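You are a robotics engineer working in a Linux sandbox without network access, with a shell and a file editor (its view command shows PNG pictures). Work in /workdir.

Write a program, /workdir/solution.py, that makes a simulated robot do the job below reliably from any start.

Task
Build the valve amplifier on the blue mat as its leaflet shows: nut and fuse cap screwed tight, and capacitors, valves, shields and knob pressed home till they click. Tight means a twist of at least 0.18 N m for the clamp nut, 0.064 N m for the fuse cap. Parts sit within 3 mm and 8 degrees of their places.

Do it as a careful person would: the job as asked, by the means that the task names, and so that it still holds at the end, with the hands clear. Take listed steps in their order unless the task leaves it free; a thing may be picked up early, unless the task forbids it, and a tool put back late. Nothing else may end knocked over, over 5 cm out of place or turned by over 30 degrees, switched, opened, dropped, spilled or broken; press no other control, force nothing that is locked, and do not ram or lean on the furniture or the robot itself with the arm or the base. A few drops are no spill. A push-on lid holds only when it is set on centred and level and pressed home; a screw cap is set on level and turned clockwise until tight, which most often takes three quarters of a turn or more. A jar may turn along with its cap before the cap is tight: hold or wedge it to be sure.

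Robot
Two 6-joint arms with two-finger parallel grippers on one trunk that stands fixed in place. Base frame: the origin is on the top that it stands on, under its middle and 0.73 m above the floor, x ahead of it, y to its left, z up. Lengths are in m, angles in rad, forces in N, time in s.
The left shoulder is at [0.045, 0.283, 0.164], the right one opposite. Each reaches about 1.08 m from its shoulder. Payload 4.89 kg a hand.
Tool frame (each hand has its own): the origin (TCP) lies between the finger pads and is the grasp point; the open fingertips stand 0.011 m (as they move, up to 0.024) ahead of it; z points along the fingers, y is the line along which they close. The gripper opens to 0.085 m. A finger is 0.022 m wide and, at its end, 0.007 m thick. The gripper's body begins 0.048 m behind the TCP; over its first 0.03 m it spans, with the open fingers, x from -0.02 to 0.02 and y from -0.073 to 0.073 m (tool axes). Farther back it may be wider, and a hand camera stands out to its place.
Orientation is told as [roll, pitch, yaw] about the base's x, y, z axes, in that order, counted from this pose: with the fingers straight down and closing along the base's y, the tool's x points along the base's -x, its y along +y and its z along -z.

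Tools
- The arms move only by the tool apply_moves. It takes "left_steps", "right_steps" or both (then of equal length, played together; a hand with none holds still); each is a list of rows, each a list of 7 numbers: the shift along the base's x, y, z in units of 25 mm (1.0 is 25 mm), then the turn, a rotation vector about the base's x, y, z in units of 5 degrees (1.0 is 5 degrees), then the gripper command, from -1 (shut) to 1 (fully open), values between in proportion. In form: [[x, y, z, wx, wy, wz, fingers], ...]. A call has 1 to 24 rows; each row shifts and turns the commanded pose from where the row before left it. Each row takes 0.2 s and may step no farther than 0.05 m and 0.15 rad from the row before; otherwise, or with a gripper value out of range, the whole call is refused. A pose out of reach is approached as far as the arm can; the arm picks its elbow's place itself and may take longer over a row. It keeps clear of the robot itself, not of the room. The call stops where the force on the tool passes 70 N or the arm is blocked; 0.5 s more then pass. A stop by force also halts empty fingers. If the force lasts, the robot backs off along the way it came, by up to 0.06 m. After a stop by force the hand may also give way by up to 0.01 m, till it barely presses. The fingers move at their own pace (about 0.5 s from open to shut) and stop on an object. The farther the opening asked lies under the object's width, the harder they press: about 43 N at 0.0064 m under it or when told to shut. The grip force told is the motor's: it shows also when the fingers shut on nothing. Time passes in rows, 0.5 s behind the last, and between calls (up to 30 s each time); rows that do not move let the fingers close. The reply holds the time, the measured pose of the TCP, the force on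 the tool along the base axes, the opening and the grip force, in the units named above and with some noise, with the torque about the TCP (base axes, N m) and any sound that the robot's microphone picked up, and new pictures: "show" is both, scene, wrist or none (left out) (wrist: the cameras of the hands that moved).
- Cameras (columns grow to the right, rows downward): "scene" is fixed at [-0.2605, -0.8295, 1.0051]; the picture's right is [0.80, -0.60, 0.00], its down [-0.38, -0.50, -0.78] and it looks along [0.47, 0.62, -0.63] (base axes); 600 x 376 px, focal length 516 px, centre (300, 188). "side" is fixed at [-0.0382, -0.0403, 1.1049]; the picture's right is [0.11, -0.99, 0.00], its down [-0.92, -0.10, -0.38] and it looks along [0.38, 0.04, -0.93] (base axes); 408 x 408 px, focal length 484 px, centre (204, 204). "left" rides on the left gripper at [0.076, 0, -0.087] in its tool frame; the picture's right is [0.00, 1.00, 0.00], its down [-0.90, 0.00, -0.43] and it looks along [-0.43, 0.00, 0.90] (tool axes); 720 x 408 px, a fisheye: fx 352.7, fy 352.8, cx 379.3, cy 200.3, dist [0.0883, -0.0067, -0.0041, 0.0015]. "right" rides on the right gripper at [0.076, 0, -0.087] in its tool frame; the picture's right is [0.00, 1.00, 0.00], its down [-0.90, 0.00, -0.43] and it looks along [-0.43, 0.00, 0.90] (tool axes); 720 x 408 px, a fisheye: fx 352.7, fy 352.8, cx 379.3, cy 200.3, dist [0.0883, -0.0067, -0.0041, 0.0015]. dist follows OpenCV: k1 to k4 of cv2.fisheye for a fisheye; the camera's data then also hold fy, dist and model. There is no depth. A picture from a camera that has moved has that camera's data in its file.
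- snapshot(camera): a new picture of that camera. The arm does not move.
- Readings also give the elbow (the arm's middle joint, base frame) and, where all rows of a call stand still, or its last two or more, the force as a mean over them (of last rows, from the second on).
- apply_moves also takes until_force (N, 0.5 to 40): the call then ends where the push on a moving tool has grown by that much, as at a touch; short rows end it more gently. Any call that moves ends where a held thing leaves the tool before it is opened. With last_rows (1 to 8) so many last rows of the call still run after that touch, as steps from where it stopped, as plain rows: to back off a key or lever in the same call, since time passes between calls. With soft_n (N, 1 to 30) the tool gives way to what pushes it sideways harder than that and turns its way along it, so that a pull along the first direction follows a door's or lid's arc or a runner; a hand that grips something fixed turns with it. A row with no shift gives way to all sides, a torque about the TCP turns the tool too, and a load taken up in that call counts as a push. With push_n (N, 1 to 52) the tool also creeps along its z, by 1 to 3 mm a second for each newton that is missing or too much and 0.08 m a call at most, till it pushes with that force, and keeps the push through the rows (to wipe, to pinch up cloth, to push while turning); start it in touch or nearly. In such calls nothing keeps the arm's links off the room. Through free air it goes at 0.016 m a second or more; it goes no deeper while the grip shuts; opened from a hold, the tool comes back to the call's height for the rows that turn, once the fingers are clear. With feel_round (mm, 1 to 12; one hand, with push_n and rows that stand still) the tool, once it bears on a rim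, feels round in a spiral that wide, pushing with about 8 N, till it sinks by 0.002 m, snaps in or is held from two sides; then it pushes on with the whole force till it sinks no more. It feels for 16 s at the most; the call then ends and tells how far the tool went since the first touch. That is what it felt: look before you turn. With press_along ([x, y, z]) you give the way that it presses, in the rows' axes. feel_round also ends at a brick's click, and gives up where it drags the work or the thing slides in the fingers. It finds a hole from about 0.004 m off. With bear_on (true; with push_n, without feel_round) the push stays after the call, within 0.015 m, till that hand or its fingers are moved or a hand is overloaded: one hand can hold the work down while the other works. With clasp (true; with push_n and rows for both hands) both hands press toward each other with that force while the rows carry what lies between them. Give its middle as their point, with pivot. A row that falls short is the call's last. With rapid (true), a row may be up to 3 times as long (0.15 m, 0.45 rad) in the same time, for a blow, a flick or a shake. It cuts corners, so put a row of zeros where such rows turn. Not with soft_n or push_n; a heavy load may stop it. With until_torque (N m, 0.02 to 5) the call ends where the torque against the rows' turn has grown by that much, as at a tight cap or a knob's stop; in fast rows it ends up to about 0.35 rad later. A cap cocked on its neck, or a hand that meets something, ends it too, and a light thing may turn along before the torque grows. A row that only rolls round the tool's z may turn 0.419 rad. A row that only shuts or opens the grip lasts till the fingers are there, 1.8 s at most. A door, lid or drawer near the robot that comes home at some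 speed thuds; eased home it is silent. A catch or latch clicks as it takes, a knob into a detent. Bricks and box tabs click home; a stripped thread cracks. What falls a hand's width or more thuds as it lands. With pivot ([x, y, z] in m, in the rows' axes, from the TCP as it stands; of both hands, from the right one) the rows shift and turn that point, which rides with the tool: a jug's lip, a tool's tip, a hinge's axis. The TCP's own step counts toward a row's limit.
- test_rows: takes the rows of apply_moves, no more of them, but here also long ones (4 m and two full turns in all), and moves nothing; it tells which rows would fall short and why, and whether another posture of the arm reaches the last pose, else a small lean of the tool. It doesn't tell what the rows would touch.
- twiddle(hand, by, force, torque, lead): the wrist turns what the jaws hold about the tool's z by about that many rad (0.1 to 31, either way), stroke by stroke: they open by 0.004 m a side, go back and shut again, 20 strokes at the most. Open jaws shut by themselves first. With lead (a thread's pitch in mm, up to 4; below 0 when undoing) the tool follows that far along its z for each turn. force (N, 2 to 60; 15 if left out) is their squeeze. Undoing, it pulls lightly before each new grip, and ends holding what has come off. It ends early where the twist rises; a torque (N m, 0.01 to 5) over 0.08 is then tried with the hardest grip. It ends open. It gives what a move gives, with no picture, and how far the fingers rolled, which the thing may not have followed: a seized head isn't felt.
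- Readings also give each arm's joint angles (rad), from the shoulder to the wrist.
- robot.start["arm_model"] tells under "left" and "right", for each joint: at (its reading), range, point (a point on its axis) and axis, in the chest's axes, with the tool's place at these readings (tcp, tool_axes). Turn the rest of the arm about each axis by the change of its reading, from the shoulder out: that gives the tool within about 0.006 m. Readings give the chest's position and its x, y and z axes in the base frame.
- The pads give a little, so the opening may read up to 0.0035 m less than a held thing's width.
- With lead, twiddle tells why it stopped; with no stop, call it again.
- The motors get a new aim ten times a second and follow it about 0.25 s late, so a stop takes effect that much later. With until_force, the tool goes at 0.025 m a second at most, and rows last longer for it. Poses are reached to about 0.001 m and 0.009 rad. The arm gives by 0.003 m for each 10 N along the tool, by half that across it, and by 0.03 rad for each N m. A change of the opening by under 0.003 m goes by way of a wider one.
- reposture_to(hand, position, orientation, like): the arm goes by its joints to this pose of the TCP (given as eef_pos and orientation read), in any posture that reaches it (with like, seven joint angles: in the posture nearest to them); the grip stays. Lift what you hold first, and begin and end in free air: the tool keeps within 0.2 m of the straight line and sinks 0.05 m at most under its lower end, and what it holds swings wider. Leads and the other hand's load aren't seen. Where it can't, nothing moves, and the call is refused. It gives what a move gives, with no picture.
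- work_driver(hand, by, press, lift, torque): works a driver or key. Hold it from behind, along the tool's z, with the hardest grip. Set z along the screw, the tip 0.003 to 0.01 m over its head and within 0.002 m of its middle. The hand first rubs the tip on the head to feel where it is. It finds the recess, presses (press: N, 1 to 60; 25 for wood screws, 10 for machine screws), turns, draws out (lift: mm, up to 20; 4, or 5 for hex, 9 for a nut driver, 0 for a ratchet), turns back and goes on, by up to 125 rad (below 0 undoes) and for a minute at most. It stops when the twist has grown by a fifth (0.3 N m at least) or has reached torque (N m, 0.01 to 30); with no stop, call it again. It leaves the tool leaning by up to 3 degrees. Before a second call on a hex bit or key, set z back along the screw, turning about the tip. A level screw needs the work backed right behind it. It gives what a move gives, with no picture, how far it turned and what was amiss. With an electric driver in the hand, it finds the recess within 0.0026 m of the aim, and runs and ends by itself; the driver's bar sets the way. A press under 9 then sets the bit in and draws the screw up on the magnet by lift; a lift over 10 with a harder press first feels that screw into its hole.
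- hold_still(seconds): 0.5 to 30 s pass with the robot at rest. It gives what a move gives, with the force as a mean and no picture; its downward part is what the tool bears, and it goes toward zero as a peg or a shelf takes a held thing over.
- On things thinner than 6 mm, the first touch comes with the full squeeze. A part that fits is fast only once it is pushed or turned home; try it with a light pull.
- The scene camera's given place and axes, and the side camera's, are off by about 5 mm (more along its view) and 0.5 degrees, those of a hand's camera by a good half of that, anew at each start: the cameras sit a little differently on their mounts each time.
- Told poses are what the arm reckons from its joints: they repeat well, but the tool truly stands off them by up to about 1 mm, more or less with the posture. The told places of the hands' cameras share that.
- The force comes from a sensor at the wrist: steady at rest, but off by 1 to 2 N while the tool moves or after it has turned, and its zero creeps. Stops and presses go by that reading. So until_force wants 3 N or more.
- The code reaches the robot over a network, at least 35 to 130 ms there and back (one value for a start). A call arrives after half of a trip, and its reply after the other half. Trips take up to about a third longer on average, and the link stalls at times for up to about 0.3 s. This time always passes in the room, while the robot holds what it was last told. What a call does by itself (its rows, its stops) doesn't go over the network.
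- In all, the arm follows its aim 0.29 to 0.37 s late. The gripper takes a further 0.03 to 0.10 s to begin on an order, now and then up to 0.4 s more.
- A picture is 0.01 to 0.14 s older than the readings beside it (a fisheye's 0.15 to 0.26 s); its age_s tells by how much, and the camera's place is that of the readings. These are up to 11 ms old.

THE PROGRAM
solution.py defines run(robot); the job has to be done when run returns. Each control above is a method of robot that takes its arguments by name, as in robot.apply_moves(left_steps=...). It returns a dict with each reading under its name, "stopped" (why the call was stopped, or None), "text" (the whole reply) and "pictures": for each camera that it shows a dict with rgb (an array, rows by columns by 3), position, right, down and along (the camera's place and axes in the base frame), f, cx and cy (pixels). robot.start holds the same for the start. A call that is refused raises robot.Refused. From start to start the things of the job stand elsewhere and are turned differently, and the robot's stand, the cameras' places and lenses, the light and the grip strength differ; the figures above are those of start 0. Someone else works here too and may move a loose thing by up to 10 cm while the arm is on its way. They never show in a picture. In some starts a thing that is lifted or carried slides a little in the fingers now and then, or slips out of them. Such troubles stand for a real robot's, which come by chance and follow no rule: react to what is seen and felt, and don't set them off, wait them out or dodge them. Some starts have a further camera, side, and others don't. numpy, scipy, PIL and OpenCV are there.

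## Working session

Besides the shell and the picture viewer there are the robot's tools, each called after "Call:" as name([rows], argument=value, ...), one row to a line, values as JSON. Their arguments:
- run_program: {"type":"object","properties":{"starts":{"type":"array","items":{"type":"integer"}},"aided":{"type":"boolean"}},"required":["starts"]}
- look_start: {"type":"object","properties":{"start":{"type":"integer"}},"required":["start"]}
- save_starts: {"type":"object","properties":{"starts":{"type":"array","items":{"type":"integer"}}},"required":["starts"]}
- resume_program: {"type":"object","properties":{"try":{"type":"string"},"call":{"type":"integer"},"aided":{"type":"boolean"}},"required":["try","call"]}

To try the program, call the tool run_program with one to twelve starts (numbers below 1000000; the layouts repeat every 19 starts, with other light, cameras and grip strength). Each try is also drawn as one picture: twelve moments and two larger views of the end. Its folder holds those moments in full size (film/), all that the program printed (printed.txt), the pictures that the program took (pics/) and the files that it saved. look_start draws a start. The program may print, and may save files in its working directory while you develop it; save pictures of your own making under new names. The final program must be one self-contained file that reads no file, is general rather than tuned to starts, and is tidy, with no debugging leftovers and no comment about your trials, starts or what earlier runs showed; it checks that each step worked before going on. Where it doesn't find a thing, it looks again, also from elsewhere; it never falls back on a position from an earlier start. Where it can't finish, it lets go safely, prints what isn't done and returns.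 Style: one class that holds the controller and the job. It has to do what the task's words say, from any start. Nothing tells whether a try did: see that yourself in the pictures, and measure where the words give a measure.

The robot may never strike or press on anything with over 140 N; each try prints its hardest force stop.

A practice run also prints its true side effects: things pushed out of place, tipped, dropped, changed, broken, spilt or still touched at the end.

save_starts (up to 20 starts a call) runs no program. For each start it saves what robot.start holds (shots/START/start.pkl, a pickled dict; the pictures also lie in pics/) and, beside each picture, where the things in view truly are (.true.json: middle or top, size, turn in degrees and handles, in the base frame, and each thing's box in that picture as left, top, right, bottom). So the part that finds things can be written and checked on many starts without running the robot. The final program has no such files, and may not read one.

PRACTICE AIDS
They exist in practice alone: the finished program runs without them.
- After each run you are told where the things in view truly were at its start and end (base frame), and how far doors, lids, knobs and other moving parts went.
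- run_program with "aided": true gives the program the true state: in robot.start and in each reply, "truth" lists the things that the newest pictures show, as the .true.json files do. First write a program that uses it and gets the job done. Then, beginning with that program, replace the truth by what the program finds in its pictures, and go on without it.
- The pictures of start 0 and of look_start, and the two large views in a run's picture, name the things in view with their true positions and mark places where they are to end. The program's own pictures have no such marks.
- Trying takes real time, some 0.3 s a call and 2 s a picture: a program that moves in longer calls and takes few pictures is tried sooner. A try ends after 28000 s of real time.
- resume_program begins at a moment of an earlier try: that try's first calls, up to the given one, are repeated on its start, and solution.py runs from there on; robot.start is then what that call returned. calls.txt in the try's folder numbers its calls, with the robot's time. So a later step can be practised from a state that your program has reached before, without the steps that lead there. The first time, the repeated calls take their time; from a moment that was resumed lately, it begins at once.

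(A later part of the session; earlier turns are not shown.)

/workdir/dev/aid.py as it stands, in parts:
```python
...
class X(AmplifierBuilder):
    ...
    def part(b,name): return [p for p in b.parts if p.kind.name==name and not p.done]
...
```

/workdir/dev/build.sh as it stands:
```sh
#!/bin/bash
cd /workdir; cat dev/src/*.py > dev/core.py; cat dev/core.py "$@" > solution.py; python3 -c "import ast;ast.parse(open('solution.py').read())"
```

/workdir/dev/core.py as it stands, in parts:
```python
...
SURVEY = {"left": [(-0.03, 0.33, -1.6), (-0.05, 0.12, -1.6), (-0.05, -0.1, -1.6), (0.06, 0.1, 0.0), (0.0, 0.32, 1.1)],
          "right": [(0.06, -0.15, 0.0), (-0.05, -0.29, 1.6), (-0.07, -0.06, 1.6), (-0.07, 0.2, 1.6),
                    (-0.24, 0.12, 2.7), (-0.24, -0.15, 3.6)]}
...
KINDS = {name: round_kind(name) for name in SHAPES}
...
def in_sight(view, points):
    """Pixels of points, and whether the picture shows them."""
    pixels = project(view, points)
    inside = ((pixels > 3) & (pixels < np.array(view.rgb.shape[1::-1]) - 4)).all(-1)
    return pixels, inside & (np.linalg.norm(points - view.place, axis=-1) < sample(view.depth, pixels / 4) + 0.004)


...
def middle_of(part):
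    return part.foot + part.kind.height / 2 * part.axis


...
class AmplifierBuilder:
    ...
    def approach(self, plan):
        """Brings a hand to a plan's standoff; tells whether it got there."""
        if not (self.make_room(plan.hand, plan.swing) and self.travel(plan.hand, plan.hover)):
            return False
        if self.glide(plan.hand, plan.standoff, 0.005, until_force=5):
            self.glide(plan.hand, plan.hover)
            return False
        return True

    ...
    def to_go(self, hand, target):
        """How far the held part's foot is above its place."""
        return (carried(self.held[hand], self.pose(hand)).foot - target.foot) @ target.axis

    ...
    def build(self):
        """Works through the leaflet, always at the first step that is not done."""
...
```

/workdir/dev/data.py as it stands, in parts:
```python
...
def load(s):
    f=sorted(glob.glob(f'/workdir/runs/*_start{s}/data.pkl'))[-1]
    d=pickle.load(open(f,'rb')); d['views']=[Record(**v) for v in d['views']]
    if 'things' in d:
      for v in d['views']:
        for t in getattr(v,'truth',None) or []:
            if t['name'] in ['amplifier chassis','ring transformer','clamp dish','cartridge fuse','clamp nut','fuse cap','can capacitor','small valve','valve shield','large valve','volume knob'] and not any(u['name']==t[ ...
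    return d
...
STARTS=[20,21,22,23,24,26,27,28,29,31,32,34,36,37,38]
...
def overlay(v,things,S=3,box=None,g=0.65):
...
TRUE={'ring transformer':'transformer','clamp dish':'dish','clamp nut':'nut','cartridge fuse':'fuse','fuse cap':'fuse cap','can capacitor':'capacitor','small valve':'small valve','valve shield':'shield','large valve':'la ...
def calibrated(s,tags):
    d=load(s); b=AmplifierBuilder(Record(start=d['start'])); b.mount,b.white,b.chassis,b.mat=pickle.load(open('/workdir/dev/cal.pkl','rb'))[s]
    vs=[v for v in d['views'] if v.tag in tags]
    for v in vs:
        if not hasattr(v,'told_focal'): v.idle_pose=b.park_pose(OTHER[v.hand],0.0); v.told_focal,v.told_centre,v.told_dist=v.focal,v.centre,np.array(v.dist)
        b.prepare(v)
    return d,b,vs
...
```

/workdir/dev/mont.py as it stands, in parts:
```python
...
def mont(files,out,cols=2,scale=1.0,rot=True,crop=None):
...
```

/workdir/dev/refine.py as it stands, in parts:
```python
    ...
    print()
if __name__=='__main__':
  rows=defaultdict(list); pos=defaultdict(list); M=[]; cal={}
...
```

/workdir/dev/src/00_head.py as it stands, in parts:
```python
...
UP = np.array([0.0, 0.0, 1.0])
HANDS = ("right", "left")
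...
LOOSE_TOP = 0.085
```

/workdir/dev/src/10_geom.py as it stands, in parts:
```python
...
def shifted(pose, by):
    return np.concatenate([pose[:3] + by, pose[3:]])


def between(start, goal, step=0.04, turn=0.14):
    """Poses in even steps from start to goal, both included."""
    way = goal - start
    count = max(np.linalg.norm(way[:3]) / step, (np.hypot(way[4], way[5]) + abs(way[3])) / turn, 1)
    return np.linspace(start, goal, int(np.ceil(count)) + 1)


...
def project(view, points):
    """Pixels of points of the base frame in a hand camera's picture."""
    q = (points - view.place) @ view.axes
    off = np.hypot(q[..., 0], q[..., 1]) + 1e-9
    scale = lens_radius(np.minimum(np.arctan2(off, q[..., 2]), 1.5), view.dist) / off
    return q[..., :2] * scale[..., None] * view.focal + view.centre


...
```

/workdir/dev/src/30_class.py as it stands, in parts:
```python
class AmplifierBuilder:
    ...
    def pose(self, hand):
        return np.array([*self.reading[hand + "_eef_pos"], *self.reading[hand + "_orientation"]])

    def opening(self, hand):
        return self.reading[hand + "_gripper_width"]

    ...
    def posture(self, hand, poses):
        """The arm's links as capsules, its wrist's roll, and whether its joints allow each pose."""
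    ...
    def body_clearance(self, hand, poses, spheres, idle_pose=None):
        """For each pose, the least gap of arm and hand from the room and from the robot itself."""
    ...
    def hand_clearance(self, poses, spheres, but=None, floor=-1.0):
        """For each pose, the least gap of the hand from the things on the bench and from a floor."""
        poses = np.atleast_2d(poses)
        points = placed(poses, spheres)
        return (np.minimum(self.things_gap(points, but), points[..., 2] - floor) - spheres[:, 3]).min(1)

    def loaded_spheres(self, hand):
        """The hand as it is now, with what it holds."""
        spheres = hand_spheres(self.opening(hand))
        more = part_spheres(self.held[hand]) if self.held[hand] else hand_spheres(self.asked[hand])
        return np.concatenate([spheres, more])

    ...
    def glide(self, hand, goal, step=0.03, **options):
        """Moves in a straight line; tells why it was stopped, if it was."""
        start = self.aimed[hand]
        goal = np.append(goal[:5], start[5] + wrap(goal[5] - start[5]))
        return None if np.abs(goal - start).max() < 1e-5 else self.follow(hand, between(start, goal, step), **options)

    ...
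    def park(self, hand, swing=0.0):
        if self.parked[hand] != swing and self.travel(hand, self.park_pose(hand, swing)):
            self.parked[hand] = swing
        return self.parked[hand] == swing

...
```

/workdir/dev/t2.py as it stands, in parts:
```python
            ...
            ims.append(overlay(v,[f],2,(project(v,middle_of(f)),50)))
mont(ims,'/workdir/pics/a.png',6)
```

```bash
sleep 30; cat /tmp/bash_jobs.1000/4dbad7577788/stdout | tail -80; cat /tmp/bash_jobs.1000/4dbad7577788/stderr | tail; cat /tmp/bash_jobs.1000/4dbad7577788/rc; cd /workdir; cat dev/aid.py | head -80; cat dev/show.sh; cat dev/mont.py
```

```text
import time, pickle
TRUE={'ring transformer':'transformer','clamp dish':'dish','clamp nut':'nut','cartridge fuse':'fuse','fuse cap':'fuse cap','can capacitor':'capacitor','small valve':'small valve','valve shield':'shield','large valve':'large valve','volume knob':'knob'}
TIPS={'transformer':7,'dish':1.5,'nut':9.5,'fuse':23,'fuse cap':12,'capacitor':18,'small valve':20,'shield':20,'large valve':35,'knob':4}
np.set_printoptions(precision=2,suppress=True,linewidth=200)
class X(AmplifierBuilder):
    def setup(b,things):
        for t in things:
            if t['name'] in TRUE: b.parts.append(Record(kind=KINDS[TRUE[t['name']]],foot=np.array([*t['centre'][:2],t['foot_top_z'][0]]),axis=UP,done=False))
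            if t['name']=='amplifier chassis': b.chassis=Record(foot=np.array([t['centre'][0]+.0003,t['centre'][1]+.0003,.002]),axes=yawed(np.radians(t['yaw'])),fixtures=FIXTURES,edges=[])
            if t['name']=='cartridge fuse': b.mat=Record(foot=np.array([t['centre'][0]-.07,t['centre'][1]+.11,0]),axes=np.eye(3))
    def log(b,h,tag,ref=None):
        r=b.reading; p=b.pose(h); s=''
        if b.held is not None and ref is not None: s='foot %s'%((p[:3]+tool_axes(p)@b.held.foot-ref)*1e3)
        print(tag,s,'F',np.array(r[h+'_wrist_force']),'w %.1f g %.0f'%(1e3*b.opening(h),r[h+'_grip_force']),(r['stopped'] or '').replace('the force on the tool changed by as much as was asked; the commanded pose now lies on the row\'s line, as far along as the tool got','FORCE'),{k:v for k,v in b.last.items() if k not in b.robot.start and k not in('text','pictures','truth','taken') and not any(w in k for w in('stopped','allow','mean'))} or '')
    def note(b,r): b.last=r; return super().note(r)
    def best(b,h,hold,foot,axis,opening,but):
        P=np.array([pose_holding(hold,foot,axis,y) for y in np.arange(-np.pi,np.pi,np.pi/12)]); sp=hand_spheres(opening); g=np.ones(len(P))
        for up in (0,.02,.04,.07,.11):
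            Q=P.copy(); Q[:,2]+=up
            g=np.minimum.reduce([g,b.body_clearance(h,Q,sp)-.005,b.hand_clearance(Q,sp[sp[:,2]<(0.018 if b.held else 1)],but)])
        k=np.argmax(np.minimum(g,.012)-.0005*np.abs(b.posture(h,P).roll)); return P[k],g[k]
    def pick(b,h,part,off=(0,0,0)):
        k=part.kind; hold=Record(hand=h,kind=k,part=part,axis=-UP,foot=(fingertip(2*k.radius)+TIPS[k.name]*MM)*UP)
        op=2*k.radius+.014; p,g=b.best(h,hold,part.foot+off,UP,op,part); print('==',k.name,h,'clear',round(g*1e3,1))
        if g<0.002: return False
        b.asked[h]=op; top=shifted(p,(0.11+(0.02 if 'large' in k.name else 0))*UP)
        if not b.travel(h,top): print('no travel',b.aimed,top); return False
        b.glide(h,shifted(p,.01*UP),0.02); b.glide(h,p,0.005); b.set_opening(h,0); b.held=hold; q=b.pose(h); hold.foot=(part.foot-q[:3])@tool_axes(q)*[1,0,1]; part.foot=None
        b.glide(h,top,0.02); return True
    def over(b,h,foot,above):
        p,g=b.best(h,b.held,foot,UP,2*b.held.kind.radius+.01,None); print('place clear',round(g*1e3,1),'yaw',p[5])
        assert b.travel(h,shifted(p,0.09*UP)); b.glide(h,shifted(p,above*UP),0.02); return p
    def release(b,h,foot):
        b.set_opening(h,2*b.held.kind.radius+.01); b.held.part.foot=foot; b.held.part.done=True; b.held=None; b.log(h,'open'); b.glide(h,shifted(b.aimed[h],.09*UP),0.02); print('  desync',wrap(b.pose(h)-b.aimed[h])*1e3); b.aimed[h]=b.pose(h)
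    def fx(b,name,i=0): return fixture_foot(b.chassis,[f for f in FIXTURES if f[0]==name][i])
    def part(b,name): return [p for p in b.parts if p.kind.name==name and not p.done]
    def begin(b):
        b.setup(b.robot.start['truth'])
        for h in HANDS: b.glide(h,shifted(b.pose(h),np.array([-0.02,0,0.08]))); b.park(h)
    def get(b,name):
        for p in b.part(name):
            for h in (('left','right') if p.foot[1]>0.2 else HANDS):
                if not b.park(OTHER[h]): print('NOPARK',OTHER[h],b.aimed)
                if b.pick(h,p): return h
    def relax(b,h,f0):
        b.stay(h,3); f=np.array(b.reading[h+'_mean force'])-f0; b.glide(h,shifted(b.aimed[h],f*[.15e-3,.15e-3,.3e-3]),0.002); b.stay(h,3)
#!/bin/bash
sed -E "s/stopped in row [0-9]+ \((left|right) hand\): //; s/it sank and bears again, or is held from two sides; the commanded pose is now the measured one/SANK/; s/'the (left|right) tool went since the first touch'/went/; s/  +/ /g" "$@"
import sys,cv2,numpy as np
def mont(files,out,cols=2,scale=1.0,rot=True,crop=None):
    ims=[]
    for f in files:
        im=cv2.imread(f) if isinstance(f,str) else f
        if crop: im=im[crop[1]:crop[3],crop[0]:crop[2]]
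        if rot: im=im[::-1,::-1]
        ims.append(cv2.resize(np.ascontiguousarray(im),None,fx=scale,fy=scale,interpolation=cv2.INTER_CUBIC if scale>1 else cv2.INTER_AREA))
    h=max(i.shape[0] for i in ims); w=max(i.shape[1] for i in ims)
    W=np.zeros((h*((len(ims)+cols-1)//cols),w*cols,3),np.uint8)
    for k,i in enumerate(ims): W[h*(k//cols):h*(k//cols)+i.shape[0],w*(k%cols):w*(k%cols)+i.shape[1]]=i
    cv2.imwrite(out,W)cat: /tmp/bash_jobs.1000/4dbad7577788/rc: No such file or directory
```

```bash
sleep 20; cat /tmp/bash_jobs.1000/4dbad7577788/stdout | tail -80; cat /tmp/bash_jobs.1000/4dbad7577788/stderr | tail; cat /tmp/bash_jobs.1000/4dbad7577788/rc; ls -la /workdir/dev/scene*
```

```text
-rw-r--r-- 1 agent agent 148027 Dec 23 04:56 /workdir/dev/scene20.pkl
-rw-r--r-- 1 agent agent 134486 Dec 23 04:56 /workdir/dev/scene21.pkl
-rw-r--r-- 1 agent agent 106111 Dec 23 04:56 /workdir/dev/scene22.pkl
-rw-r--r-- 1 agent agent 138497 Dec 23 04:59 /workdir/dev/scene23.pkl
-rw-r--r-- 1 agent agent 129799 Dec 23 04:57 /workdir/dev/scene24.pkl
-rw-r--r-- 1 agent agent 164658 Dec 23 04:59 /workdir/dev/scene26.pkl
-rw-r--r-- 1 agent agent 142093 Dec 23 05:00 /workdir/dev/scene27.pkl
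-rw-r--r-- 1 agent agent 134506 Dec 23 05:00 /workdir/dev/scene28.pkl
-rw-r--r-- 1 agent agent 156919 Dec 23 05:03 /workdir/dev/scene29.pkl
-rw-r--r-- 1 agent agent 133991 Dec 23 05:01 /workdir/dev/scene31.pkl
-rw-r--r-- 1 agent agent 130594 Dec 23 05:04 /workdir/dev/scene32.pkl
-rw-r--r-- 1 agent agent 162606 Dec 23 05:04 /workdir/dev/scene34.pkl
-rw-r--r-- 1 agent agent 108840 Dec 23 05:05 /workdir/dev/scene36.pkl
-rw-r--r-- 1 agent agent 153710 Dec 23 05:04 /workdir/dev/scene37.pklcat: /tmp/bash_jobs.1000/4dbad7577788/rc: No such file or directory
```

```bash
sleep 45; cat /tmp/bash_jobs.1000/4dbad7577788/stdout | tail -80; cat /tmp/bash_jobs.1000/4dbad7577788/rc
```

```text
cat: /tmp/bash_jobs.1000/4dbad7577788/rc: No such file or directory
```

```bash
kill -- -$(cat /tmp/bash_jobs.1000/4dbad7577788/pid); cd /workdir/dev; cat > t3.py <<'E'
from data import *
for s in STARTS:
    if not os.path.exists(f'scene{s}.pkl'): continue
    d=load(s); st,mat,rack,ch,cl,parts=pickle.load(open(f'scene{s}.pkl','rb'))
    parts=[Record(kind=KINDS[n],foot=f,axis=a) for n,f,a in parts]; out=f'{s} (L{s%19}) n{len(parts)} clutter {cl.n}'
    for p in parts:
        t=min((t for t in d['things'] if TRUE.get(t['name'])==p.kind.name),key=lambda t:np.linalg.norm(middle_of(p)-t['centre'])); e=np.linalg.norm(middle_of(p)-t['centre'])*1e3; tl=np.degrees(np.arccos(min(1,p.axis[2])))
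        if e>2.5 or tl>2 or t['tilt']>2: out+=f' | {p.kind.name} e{e:.1f} tilt {tl:.0f}/{t["tilt"]}'
    print(out)
E
OMP_NUM_THREADS=1 python3 t3.py
```

```text
20 (L1) n14 clutter 2190 | shield e2.0 tilt 2/0 | large valve e2.6 tilt 1/0
21 (L2) n14 clutter 1911 | shield e1.3 tilt 9/8 | large valve e2.9 tilt 0/0 | small valve e3.7 tilt 5/0
22 (L3) n14 clutter 1375 | shield e3.0 tilt 0/0 | dish e3.5 tilt 0/4
23 (L4) n14 clutter 2011 | capacitor e1.2 tilt 5/6 | large valve e3.6 tilt 1/0 | fuse cap e1.3 tilt 90/90 | large valve e1.2 tilt 90/91
24 (L5) n14 clutter 1794 | capacitor e2.1 tilt 3/0
26 (L7) n14 clutter 2498 | small valve e250.1 tilt 65/90
27 (L8) n14 clutter 2081 | shield e1.0 tilt 4/5
28 (L9) n14 clutter 1916 | shield e1.4 tilt 6/6 | shield e0.8 tilt 5/5 | transformer e1.0 tilt 2/0 | small valve e0.8 tilt 90/91
29 (L10) n14 clutter 2360 | shield e0.9 tilt 5/5 | small valve e464.9 tilt 65/40
31 (L12) n14 clutter 1918 | small valve e2.5 tilt 0/0
32 (L13) n14 clutter 1830 | large valve e2.7 tilt 0/0 | small valve e364.6 tilt 65/0
34 (L15) n14 clutter 2461 | dish e2.6 tilt 0/0 | transformer e2.7 tilt 0/4 | large valve e1.7 tilt 90/91
36 (L17) n14 clutter 1411 | small valve e1.1 tilt 92/91
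37 (L18) n14 clutter 2264 | nut e2.6 tilt 1/0 | capacitor e1.4 tilt 8/9
```

```bash
cd /workdir/dev; cat > fake.py <<'E'
from data import *
class Fake:
    class Refused(Exception): pass
    def __init__(s,start):
        s.start=start; s.r={k:v for k,v in start.items() if k not in('pictures',)}; s.t=0; s.calls=0; s.pics=0; s.b=None
    def apply_moves(s,**k):
        s.calls+=1; stopped=None
        for h in HANDS:
            if h+'_steps' not in k: continue
            rows=np.array(k[h+'_steps']); assert len(rows)<=24
            assert np.linalg.norm(rows[:,:3],axis=1).max()<=2 and np.linalg.norm(rows[:,3:6],axis=1).max()*np.radians(5)<=0.15,rows
            p=np.array(s.r[h+'_eef_pos']); R=Rotation.from_euler('xyz',s.r[h+'_orientation'])
            for r in rows:
                p=p+r[:3]*.025; R=Rotation.from_rotvec(r[3:6]*5,degrees=True)*R; s.t+=max(.2,np.linalg.norm(r[:3]) if 'until_force' in k else 0)
            s.t+=.6; s.r[h+'_eef_pos']=p; s.r[h+'_orientation']=R.as_euler('xyz'); w=(rows[-1,6]+1)/2*.085
            s.r[h+'_gripper_width']=w if w>0.001 else s.width
        return dict(s.r,stopped=stopped)
class F(AmplifierBuilder):
    def snap(b,h): b.robot.pics+=1; b.robot.t+=1; return Record(hand=h)
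    def locate(b,views,part): b.robot.width=2*part.kind.radius; b.out+=f' v{len(views)}'; return part
    def check_chassis(b,v): return True
    def check_hold(b,v): pass
    def verify(b,*a): return True
    def survey(b,*a): b.out+=' SURVEY'
    def rest(b,h,seat,target): b.glide(h,shifted(b.aimed[h],-b.to_go(h,target)*UP)); return True
    click=screw=rest
    def travel(b,h,g):
        t=time.time(); r=super().travel(h,g); b.tr+=time.time()-t
        if not r: b.out+=f' NOTRAVEL({h} {b.aimed[h]}->{g})'
        return r
    def plan_grasp(b,part):
        t=time.time(); p=super().plan_grasp(part)
        b.out+=f'\n  {part.kind.name} {part.foot[:2]} '+(f'{p.hand[0]} sw{p.swing} r{p.risk:.1f} '+('' if p.hold.straight else f'SLANT{np.degrees(np.arctan2(p.hold.axis[0],-p.hold.axis[2])):.0f} c{p.hold.cost:.1f}') if p else 'NOPLAN')+f' {time.time()-t:.1f}s'; return p
    def plan_rest(b,h):
        t=time.time(); p,q=super().plan_rest(h); b.out+=f' rest {q.foot[:2]} z{q.axis[2]:.0f} r{p.risk:.1f} {time.time()-t:.1f}s' if p else ' NOREST'; return p,q
    def let_go(b,p): b.out+=f' put(sw{p.swing} r{p.risk:.1f})'; super().let_go(p)
def scene(s):
    st,mat,rack,ch,cl,parts=pickle.load(open(f'/workdir/dev/scene{s}.pkl','rb'))
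    b=F(Fake(st)); b.out=''; b.tr=0
    for h in HANDS: b.glide(h,shifted(b.aimed[h],[-.02,0,.08])); b.park(h)
    b.mat,b.rack,b.chassis,b.clutter=mat,rack,ch,cl; b.parts=[Record(kind=KINDS[n],foot=f,axis=a) for n,f,a in parts]; return b
def job(s):
    b=scene(s); t=time.time(); b.build()
    L=b.out.split('\n'); L=L if V else [l for l in L if any(w in l for w in('SLANT','NO','SURV'))]
    return f'{s} L{s%19} done {sum(x.done for x in b.seats)} sim {b.robot.t:.0f}s calls {b.robot.calls} pics {b.robot.pics} cpu {time.time()-t:.0f} travel {b.tr:.0f}'+''.join('\n'+l for l in L)
V='-v' in sys.argv
if __name__=='__main__':
    from multiprocessing import Pool
    for r in Pool(2).imap(job,[int(a) for a in sys.argv[1:] if a!='-v'] or STARTS[:-1]): print(r,flush=True)
E
./build.sh; OMP_NUM_THREADS=1 timeout 500 python3 fake.py 20 31 -v 2>&1 | cut -c1-260 | head -60
```

```text
20 L1 done 14 sim 418s calls 207 pics 42 cpu 7 travel 1

  transformer [0.23 0.44] r sw0.0 r0.4  0.2s v2 put(sw0.0 r0.5)
  dish [0.29 0.3 ] r sw0.0 r0.4  0.1s v2 put(sw0.0 r0.9)
  nut [0.44 0.29] r sw0.0 r0.4  0.1s v2 put(sw0.0 r1.0)
  fuse [ 0.43 -0.01] r sw0.0 r0.4  0.1s v2 put(sw0.0 r0.9)
  fuse cap [0.16 0.08] r sw0.0 r0.4  0.1s v2 put(sw0.0 r0.5)
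  capacitor [0.11 0.03] r sw0.0 r0.9  0.6s v2 put(sw0.0 r0.5)
  capacitor [ 0.27 -0.16] r sw0.0 r0.5  0.2s v2 put(sw0.0 r0.5)
  small valve [0.35 0.35] r sw0.0 r0.5  0.1s v2 put(sw0.0 r0.4)
  small valve [ 0.29 -0.08] r sw0.0 r0.4  0.1s v2 put(sw0.0 r0.4)
  shield [ 0.36 -0.1 ] r sw0.0 r0.4  0.1s v2 put(sw0.0 r0.5)
  shield [0.49 0.08] r sw0.0 r0.7  0.5s v2 put(sw0.0 r0.5)
  large valve [0.16 0.3 ] r sw0.5 r0.5  0.3s v2 put(sw0.0 r0.4)
  large valve [0.39 0.11] r sw0.0 r0.4  0.1s v2 put(sw0.0 r0.4)
  knob [ 0.48 -0.07] r sw0.0 r0.5  0.4s v2 put(sw0.0 r0.6)
31 L12 done 14 sim 452s calls 220 pics 45 cpu 19 travel 1

  transformer [0.28 0.16] r sw0.0 r0.4  0.2s v2 put(sw0.0 r0.5)
  dish [ 0.09 -0.05] r sw0.0 r0.5 SLANT20 c1.0 12.7s v2 rest [0.25 0.17] z1 r0.4 0.1s put(sw0.0 r0.4)
  dish [0.25 0.17] r sw0.0 r0.4  0.1s v2 put(sw0.0 r0.9)
  nut [0.42 0.14] r sw0.0 r0.4  0.1s v2 put(sw0.0 r1.0)
  fuse [ 0.43 -0.17] r sw0.0 r0.4  0.1s v2 put(sw0.0 r0.9)
  fuse cap [ 0.48 -0.11] r sw0.0 r0.4  0.1s v2 put(sw0.0 r0.5)
  capacitor [ 0.32 -0.27] r sw0.0 r0.6  0.1s v2 put(sw0.0 r0.5)
  capacitor [0.15 0.03] r sw0.0 r0.6  0.2s v2 put(sw0.0 r0.5)
  small valve [0.4 0. ] r sw0.0 r0.5  0.2s v2 put(sw0.0 r0.4)
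  small valve [0.48 0.13] r sw0.0 r0.7  0.3s v2 put(sw0.0 r0.4)
  shield [ 0.1  -0.13] r sw0.0 r0.4  0.1s v2 put(sw0.0 r0.5)
  shield [ 0.37 -0.24] r sw0.0 r0.4  0.1s v2 put(sw0.0 r0.5)
  large valve [0.35 0.14] r sw0.0 r0.4  0.1s v2 put(sw0.0 r0.4)
  large valve [0.49 0.08] r sw0.0 r0.8  0.6s v2 put(sw0.0 r0.4)
  knob [0.48 0.01] r sw0.0 r0.4  0.1s v2 put(sw0.0 r0.6)
```

```bash
cd /workdir/dev; OMP_NUM_THREADS=1 timeout 560 python3 fake.py 21 22 23 24 27 28 34 36 37 26 29 32 2>&1 | cut -c1-230 | head -90
```

```text
21 L2 done 14 sim 485s calls 238 pics 48 cpu 10 travel 1
  small valve [0.12 0.03] r sw0.0 r0.4 SLANT10 c1.0 1.0s v2 rest [0.17 0.03] z1 r0.4 0.1s put(sw0.0 r0.4)
  shield [ 0.23 -0.19] r sw0.0 r0.4 SLANT0 c1.0 0.4s v2 rest [ 0.29 -0.13] z1 r0.4 0.1s put(sw0.0 r0.4)
22 L3 done 10 sim 548s calls 262 pics 50 cpu 17 travel 2
  shield [ 0.18 -0.38] l sw0.5 r0.9  0.9s NOTRAVEL(left [ 0.44  0.29  0.64  0.    0.   -1.57]->[ 0.21 -0.4   0.11  0.   -0.25 -3.76]) NOTRAVEL(left [ 0.44  0.29  0.64  0.    0.   -1.57]->[ 0.21 -0.39  0.11  0.   -0.25 -3.56]) NOTR
  shield [ 0.29 -0.27] l sw0.0 r0.4  0.2s v2 rest [ 0.29 -0.27] z1 r0.4 0.1s put(sw0.0 r0.4) SURVEY
  shield [ 0.29 -0.27] l sw0.0 r0.4  0.2s v2 rest [ 0.29 -0.27] z1 r0.4 0.1s put(sw0.0 r0.4) SURVEY
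23 L4 done 4 sim 124s calls 63 pics 12 cpu 28 travel 0
  fuse cap [ 0.33 -0.1 ] NOPLAN 3.4s
  fuse cap [ 0.33 -0.1 ] NOPLAN 3.4s SURVEY
  fuse cap [ 0.33 -0.1 ] NOPLAN 3.7s
  fuse cap [ 0.33 -0.1 ] NOPLAN 3.8s
  fuse cap [ 0.33 -0.1 ] NOPLAN 4.3s SURVEY
  fuse cap [ 0.33 -0.1 ] NOPLAN 3.7s
  fuse cap [ 0.33 -0.1 ] NOPLAN 3.7s
24 L5 done 14 sim 496s calls 238 pics 46 cpu 38 travel 5
  nut [0.2  0.39] r sw0.5 r0.5  0.4s NOTRAVEL(right [ 0.44 -0.29  0.64  0.    0.    1.57]->[0.21 0.39 0.11 0.   0.   3.66]) NOTRAVEL(right [ 0.44 -0.29  0.64  0.    0.    1.57]->[0.21 0.39 0.11 0.   0.   3.46]) NOTRAVEL(right [ 0.
  capacitor [-0.03  0.08] l sw0.0 r0.4 SLANT-10 c1.0 4.2s NOTRAVEL(left [ 0.44  0.29  0.64  0.    0.   -1.57]->[-0.09  0.09  0.14  0.   -0.25 -0.11]) NOTRAVEL(left [ 0.44  0.29  0.64  0.    0.   -1.57]->[-0.08  0.1   0.14  0.   -0
  shield [0.08 0.  ] r sw0.0 r0.4 SLANT40 c1.2 21.2s v2 rest [ 0.29 -0.07] z1 r0.4 0.1s put(sw0.0 r0.4)
27 L8 done 14 sim 454s calls 222 pics 45 cpu 8 travel 1
  shield [ 0.14 -0.06] r sw0.0 r0.4 SLANT0 c0.8 0.1s v2 rest [ 0.33 -0.11] z1 r0.4 0.1s put(sw0.0 r0.4)
```

```bash
cd /workdir/dev; cat > t4.py <<'E'
from fake import *
b=scene(24); h='right'; print(b.park('left',0.5))
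goal=np.array([0.21,0.39,0.11,0,0,3.66]); sp=b.loaded_spheres(h); st=b.aimed[h]
print(b.posture(h,np.array([st,goal])).roll, b.robot.start['arm_model'][h]['range'])
for stops in ([st,goal],[st,np.array([.33,-.1,.3,0,0,1.57]),np.array([.33,-.1,.15,0,0,3.66]),goal]):
  P=np.concatenate([between(a,c) for a,c in zip(stops,stops[1:])]); print(b.body_clearance(h,P,sp)*1e3, b.hand_clearance(P,sp,floor=LOOSE_TOP)*1e3, b.posture(h,P).roll)
E
OMP_NUM_THREADS=1 python3 t4.py; OMP_NUM_THREADS=1 timeout -s INT 60 python3 -c "
from fake import *
b=scene(28)
try: b.build()
finally: print(b.out[-1500:])" 2>&1 | cut -c1-200 | tail -40
```

```text
True
[1.57 2.43] [[-2.96706, 2.96706], [-1.65806, 1.95477], [0.0, 0.0], [0.03491, 2.86234], [-1.15192, 4.76475], [-2.96706, 2.96706], [-3.05433, 3.05433]]
[ 25.9   25.9   25.9   25.9   25.9   25.9   25.9   25.9   25.9   10.14 -19.9  -44.4  -57.36 -53.64 -34.94  -7.32  24.88  25.9   25.9   25.9   25.9   25.9   25.9   25.9 ] [58.   58.   58.   58.   58.   58.   58.   58.   58.   58.   58.   58.   58.   58.   58.   58.   58.   58.   58.   58.   58.   58.   38.04 14.83] [1.57 1.58 1.59 1.6  1.62 1.63 1.65 1.66 1.69 1.71 1.74 1.78 1.82 1.86 1.9  1.95 2.   2.06 2.11 2.17 2.23 2.3  2.36 2.43]
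[   25.9    25.9    25.9    25.9    25.9    25.9    25.9    25.9    25.9    25.9    25.9    25.9    25.9    25.9    25.9    25.9    25.9    25.9    25.9    25.9    25.9    25.9
    25.9    25.9    25.9    25.9    25.9 -1000.  -1000.  -1000.     25.9    25.9    25.9    25.9    25.9    25.9    25.9    25.9    25.9    25.9    25.9    25.9] [58.   58.   58.   58.   58.   58.   58.   58.   58.   58.   58.   58.   58.   58.   58.   58.   58.   58.   58.   58.   58.   58.   58.   58.   58.   58.   58.   54.83 54.83
 51.75 48.67 45.6  42.52 35.78 36.37 30.11 29.36 27.14 24.06 20.98 17.9  14.83] [1.57 1.52 1.48 1.43 1.37 1.32 1.27 1.22 1.16 1.11 1.06 1.01 1.01 1.15 1.29 1.43 1.57 1.71 1.84 1.98 2.12 2.26 2.4  2.54 2.68 2.82 2.96 3.1  3.1  3.01 2.93 2.86 2.79 2.73 2.68
 2.63 2.59 2.55 2.52 2.48 2.45 2.43]
Traceback (most recent call last):
  File "<string>", line 4, in <module>
    try: b.build()
         ~~~~~~~^^
  File "/workdir/dev/core.py", line 1452, in build
    self.work_on(kind, attempts[kind.name])
    ~~~~~~~~~~~~^^^^^^^^^^^^^^^^^^^^^^^^^^^
  File "/workdir/dev/core.py", line 1434, in work_on
    hand = self.fetch(parts[attempt % len(parts)]) if parts else None
           ~~~~~~~~~~^^^^^^^^^^^^^^^^^^^^^^^^^^^^^
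  File "/workdir/dev/core.py", line 1330, in fetch
    plan = self.pick_up(part)
  File "/workdir/dev/core.py", line 1255, in pick_up
    plan = self.plan_grasp(part)
  File "/workdir/dev/fake.py", line 32, in plan_grasp
    t=time.time(); p=super().plan_grasp(part)
                     ~~~~~~~~~~~~~~~~~~^^^^^^
  File "/workdir/dev/core.py", line 1228, in plan_grasp
    plan = self.plan(hand, hold, part, margin, part, worst=least - cost) if cost + 0.35 < least else None
           ~~~~~~~~~^^^^^^^^^^^^^^^^^^^^^^^^^^^^^^^^^^^^^^^^^^^^^^^^^^^^
  File "/workdir/dev/core.py", line 1210, in plan
    gaps = self.body_clearance(hand, ways[options].reshape(-1, 6), np.concatenate([spheres, load]),
           ~~~~~~~~~~~~~~~~~~~^^^^^^^^^^^^^^^^^^^^^^^^^^^^^^^^^^^^^^^^^^^^^^^^^^^^^^^^^^^^^^^^^^^^^
  File "/workdir/dev/core.py", line 687, in body_clearance
    gap = np.minimum.reduce(gaps)
KeyboardInterrupt

  transformer [0.09 0.26] r sw1.0 r0.6  0.5s v2 put(sw0.0 r0.5)
  dish [0.28 0.21] r sw0.0 r0.4  0.1s v2 put(sw0.0 r0.9)
  nut [0.34 0.11] r sw0.0 r0.5  0.1s v2 put(sw0.0 r1.0)
  fuse [ 0.38 -0.12] r sw0.0 r0.4  0.1s v2 put(sw0.0 r0.9)
```

```bash
cd /workdir/dev; cat > t5.py <<'E'
from data import *
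ims=[]
for s in (23,26,28,29,32,34,36):
    d,b,vs=calibrated(s,('survey','chassis','close'))
    for t in d['things']:
        if t['name'] in TRUE and t['tilt']>20 and (s!=23 or 'cap' in t['name']):
            c=np.array(t['centre']); print(s,t['name'],c,t['yaw'],t['tilt'],'chassis frame',(c-b.chassis.foot)@b.chassis.axes*1e3)
            vv=[v for v in vs if in_sight(v,c[None])[1][0]]; print('   views',[(v.tag,round(np.linalg.norm(v.place-c),2)) for v in vv])
            vv=sorted(vv,key=lambda v:np.linalg.norm(v.place-c))[:3]
            for v in vv:
                r=int(0.07*352/np.linalg.norm(v.place-c)); im=cv2.resize(overlay(v,[],1,(project(v,c),r)),(250,250),interpolation=cv2.INTER_CUBIC); cv2.putText(im,f'{s} {v.tag}',(3,14),0,.5,(0,255,255)); ims.append(im)
            ims+=[np.zeros((250,250,3),'uint8')]*(3-len(vv))
mont(ims,'/workdir/pics/a.png',6,rot=False)
E
OMP_NUM_THREADS=1 python3 t5.py | sed 's/np.float64//g'
```

```text
23 fuse cap [ 0.33 -0.09  0.01] -161.0 90 chassis frame [86.18 86.96 10.9 ]
   views [('survey', (0.47)), ('survey', (0.33)), ('survey', (0.36)), ('chassis', (0.24)), ('chassis', (0.29)), ('survey', (0.32)), ('survey', (0.46)), ('survey', (0.33)), ('chassis', (0.24)), ('chassis', (0.24)), ('close', (0.19)), ('close', (0.21)), ('close', (0.21)), ('close', (0.2)), ('close', (0.19)), ('close', (0.19)), ('close', (0.19)), ('close', (0.22)), ('close', (0.19)), ('close', (0.33))]
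26 small valve [ 0.33 -0.28  0.01] -18.0 90 chassis frame [271.14  92.55  10.21]
   views [('survey', (0.44)), ('survey', (0.49)), ('chassis', (0.4)), ('chassis', (0.44)), ('survey', (0.33)), ('survey', (0.34)), ('survey', (0.37)), ('chassis', (0.39)), ('close', (0.22)), ('close', (0.22)), ('close', (0.21)), ('close', (0.22)), ('close', (0.24)), ('close', (0.2)), ('close', (0.23)), ('close', (0.27)), ('close', (0.24)), ('close', (0.25)), ('close', (0.3)), ('close', (0.24)), ('close', (0.39)), ('close', (0.3))]
28 small valve [ 0.21 -0.32  0.01] 178.0 91 chassis frame [313.08 -28.74  10.14]
   views [('survey', (0.47)), ('survey', (0.51)), ('chassis', (0.39)), ('survey', (0.34)), ('survey', (0.33)), ('survey', (0.38)), ('chassis', (0.41)), ('chassis', (0.39)), ('close', (0.23)), ('close', (0.23)), ('close', (0.19)), ('close', (0.23)), ('close', (0.23)), ('close', (0.28)), ('close', (0.29)), ('close', (0.26)), ('close', (0.27)), ('close', (0.44))]
29 small valve [ 0.39 -0.1   0.03] 52.0 40 chassis frame [26.13 85.3  24.  ]
   views [('survey', (0.4)), ('survey', (0.31)), ('survey', (0.33)), ('chassis', (0.23)), ('chassis', (0.27)), ('chassis', (0.25)), ('survey', (0.32)), ('survey', (0.49)), ('survey', (0.34)), ('chassis', (0.21)), ('chassis', (0.24)), ('chassis', (0.28)), ('close', (0.25)), ('close', (0.24)), ('close', (0.21)), ('close', (0.19)), ('close', (0.17)), ('close', (0.18)), ('close', (0.19)), ('close', (0.19)), ('close', (0.25)), ('close', (0.31))]
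32 small valve [0.39 0.1  0.01] -96.0 91 chassis frame [-72.57  92.92   9.93]
   views [('survey', (0.52)), ('survey', (0.38)), ('survey', (0.3)), ('survey', (0.32)), ('chassis', (0.29)), ('chassis', (0.24)), ('close', (0.24)), ('close', (0.31)), ('survey', (0.38)), ('survey', (0.41)), ('survey', (0.31)), ('chassis', (0.24)), ('chassis', (0.3)), ('close', (0.3)), ('close', (0.27)), ('close', (0.24)), ('close', (0.23))]
34 large valve [0.41 0.26 0.01] -171.0 91 chassis frame [ 334.51 -190.74    9.17]
   views [('survey', (0.34)), ('survey', (0.39)), ('survey', (0.34)), ('close', (0.23)), ('close', (0.21)), ('close', (0.19)), ('close', (0.19)), ('survey', (0.41)), ('survey', (0.42)), ('close', (0.35)), ('close', (0.3)), ('close', (0.2)), ('close', (0.25)), ('close', (0.33)), ('close', (0.26)), ('close', (0.4))]
36 small valve [0.39 0.45 0.01] 174.0 91 chassis frame [-322.39  105.61    8.04]
   views [('survey', (0.34)), ('survey', (0.38)), ('survey', (0.33)), ('chassis', (0.44)), ('close', (0.34)), ('close', (0.3)), ('close', (0.23)), ('close', (0.23)), ('close', (0.23)), ('close', (0.18)), ('survey', (0.41)), ('survey', (0.39)), ('chassis', (0.44))]
```

View /workdir/pics/a.png

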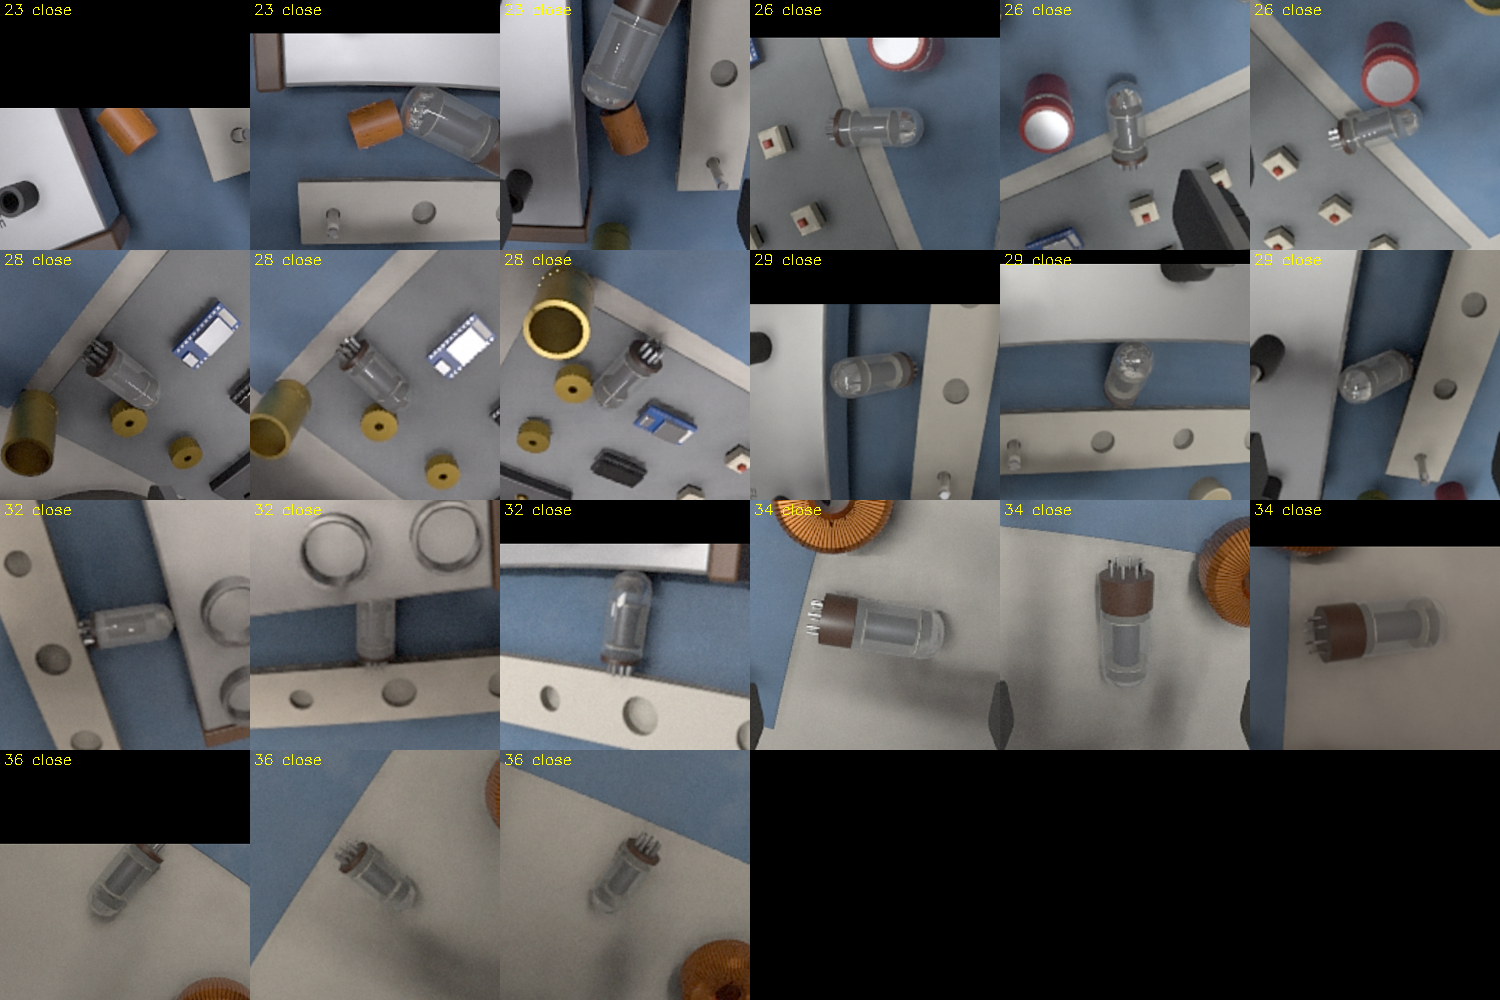

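```bash
cd /workdir; dev/show.sh runs/015_start3/printed.txt | cut -c1-220 | head -30; dev/show.sh runs/014_start14/printed.txt | cut -c1-220 | grep -i -B1 -A1 roll | head -40; cat dev/e4.py | head -40
```

```text
def run(robot):
    b=AmplifierBuilder(robot)
    for h in HANDS:
        b.glide(h,shifted(b.pose(h),np.array([-0.02,0,0.08]))); b.park(h)
    h='right'; np.set_printoptions(precision=2,suppress=True)
    for yaw in (3.2,1.6,0):
        g=pose_with(CAMERA_PLACE+0.21*CAMERA_ALONG,np.array([.29,.045,.046]),yaw)
        b.travel(h,g); P=[b.pose(h)]; ims=[]; C=[]
        for k in range(4):
            p=robot.snapshot(camera=h)['pictures'][h]; ims.append(cv2.cvtColor(p['rgb'],cv2.COLOR_RGB2GRAY)); C.append(p['position']); import time; time.sleep(0.2)
        b.note(robot.hold_still(seconds=0.5)); P.append(b.pose(h))
        pts=cv2.goodFeaturesToTrack(ims[-1][:240],60,0.02,10)
        print('px',[round(float(np.median(np.linalg.norm(cv2.calcOpticalFlowPyrLK(ims[-1],i,pts,None)[0]-pts,axis=-1))),2) for i in ims[:-1]],'cam',np.linalg.norm(np.array(C)-C[-1],axis=1)*1e3)
        for k in range(3): b.glide(h,g); P.append(b.pose(h))
        print(np.round(wrap(np.array(P)-g)*1e3,1).tolist())sed: can't read runs/015_start3/printed.txt: No such file or directory
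```

```bash
cd /workdir; ls runs/015_start3 runs/014_start14 runs/008_start14; dev/show.sh runs/014_start14/printed.txt | cut -c1-260 | head -24; grep -i twiddle runs/*/calls.txt | cut -c1-200 | head -20
```

```text
runs/008_start14:
calls.txt
film
film.png
pics
printed.txt
solution.py

runs/014_start14:
calls.txt
film
film.png
printed.txt
solution.py

runs/015_start3:
pics
['2.8:0.19/4.5', '2.2:0.17/3.7', '1.6:0.13/2.8', '1.0:0.08/2.0', '0.4:0.02/0.7', '-0.2:-0.03/0.5', '-0.8:-0.06/1.3', '-1.4:-0.09/2.1', '-2.0:-0.10/2.4', '-2.8:-0.09/2.3']
cap [-0.05, -0.06, -0.05, -0.05] -0.10 0.08 0.11 0.10 0.11 0.07 0.27 0.28 0.36 0.41 0.36 0.35 0.34 0.29 0.30 0.28 0.28 0.24 0.22 0.21 0.24 0.26 0.33 0.41 0.47 0.44 0.42 0.39 0.33 0.35 0.31 0.29 0.26 0.26 0.26 0.31 0.35 0.42 0.47 0.50 0.45
nut [-0.05, -0.05, -0.06, -0.05] -0.06 0.20 0.22 0.21 0.24 0.16 0.31 0.26 0.30 0.34 0.30 0.35 0.33 0.31 0.40 0.34 0.28 0.41 0.43 0.42 0.46 0.41 0.42 0.43 0.55 0.50 0.55 0.54 0.56 0.53 0.45 0.46 0.45 0.41 0.43 0.43 0.37 0.35 0.32 0.23 0.17
runs/008_start14/calls.txt:51 117.6 s twiddle
runs/008_start14/calls.txt:52 167.0 s twiddle
runs/008_start14/calls.txt:53 215.5 s twiddle
runs/008_start14/calls.txt:54 238.1 s twiddle
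runs/008_start14/calls.txt:89 323.2 s twiddle
runs/008_start14/calls.txt:90 367.6 s twiddle
runs/014_start14/calls.txt:51 117.6 s twiddle
runs/014_start14/calls.txt:52 167.0 s twiddle
runs/014_start14/calls.txt:53 215.5 s twiddle
runs/014_start14/calls.txt:54 238.1 s twiddle
runs/014_start14/calls.txt:89 323.2 s twiddle
runs/014_start14/calls.txt:90 367.6 s twiddle
```

```bash
cd /workdir; dev/show.sh runs/008_start14/printed.txt | grep -i -B1 -A1 'rolled' | cut -c1-330 | head -24; grep -n -i twiddle runs/008_start14/solution.py | cut -c1-400
```

```text
["left joints allow a turn about the tool's z of: [2.967, -2.967]", 'chest position: [-0.0, 0.0001, 0.1641]', 'chest axes: [[1.0, 0.0, 0.0], [0.0, 1.0, 0.0], [0.0, 0.0, 1.0]]']
twiddle foot [-0.31 -0.58 38.35] F [-2.5 6.2 2.2] T [-0.76, -0.32, 0.07] w 40.5 g 0 None {'left_mean force': [-2.45, 6.27, 2.18], 'right_mean force': [0.4, 0.6, 0.27], 'fingers rolled': 12.008, 'strokes': 5}
TEXT clock: 117.6
--
chest axes: [[1.0, 0.0, 0.0], [0.0, 1.0, 0.0], [0.0, 0.0, 1.0]]
fingers rolled: 12.008
strokes: 5
twiddle foot [ 0.05 -0.64 37.05] F [-2.4 5.8 1.9] T [-0.7, -0.29, 0.07] w 40.5 g 0 None {'left_mean force': [-2.33, 5.81, 1.92], 'right_mean force': [0.59, 0.45, 0.67], 'fingers rolled': 12.008, 'strokes': 5}
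TEXT _wrist_force: [0.6, 0.5, 0.6]
--
chest axes: [[1.0, 0.0, 0.0], [0.0, 1.0, 0.0], [0.0, 0.0, 1.0]]
fingers rolled: 12.008
strokes: 5
twiddle foot [ 0.31 0.09 35.25] F [-1.7 4.6 1.6] T [-0.56, -0.2, 0.07] w 40.5 g 0 None {'left_mean force': [-1.9, 4.69, 1.37], 'right_mean force': [0.61, 0.51, 0.21], 'fingers rolled': 12.008, 'strokes': 5}
TEXT wrist_force: [0.8, 0.4, 0.2]
--
chest axes: [[1.0, 0.0, 0.0], [0.0, 1.0, 0.0], [0.0, 0.0, 1.0]]
fingers rolled: 12.008
strokes: 5
twiddle foot [ 0.05 -0.71 34.95] F [ 1.7 -3.9 -1.9] T [0.48, 0.21, -0.06] w 39.3 g 0 the twist at the wrist rose to the torque asked for {'left_mean force': [1.66, -3.95, -1.9], 'right_mean force': [0.54, 0.94, 0.42], 'fingers rolled': 1.85, 'strokes': 3}
TEXT , 0.42]
--
chest axes: [[1.0, 0.0, 0.0], [0.0, 1.0, 0.0], [0.0, 0.0, 1.0]]
fingers rolled: 1.85
894:                r=robot.twiddle(hand=h,by=12.0,force=15,torque=0.2 if name=='nut' else 0.075,lead=1.0); b.note(r); b.aimed[h]=b.pose(h); b.log(h,'twiddle',fx); print('TEXT',r['text'][-400:] if k else r['text'])
```

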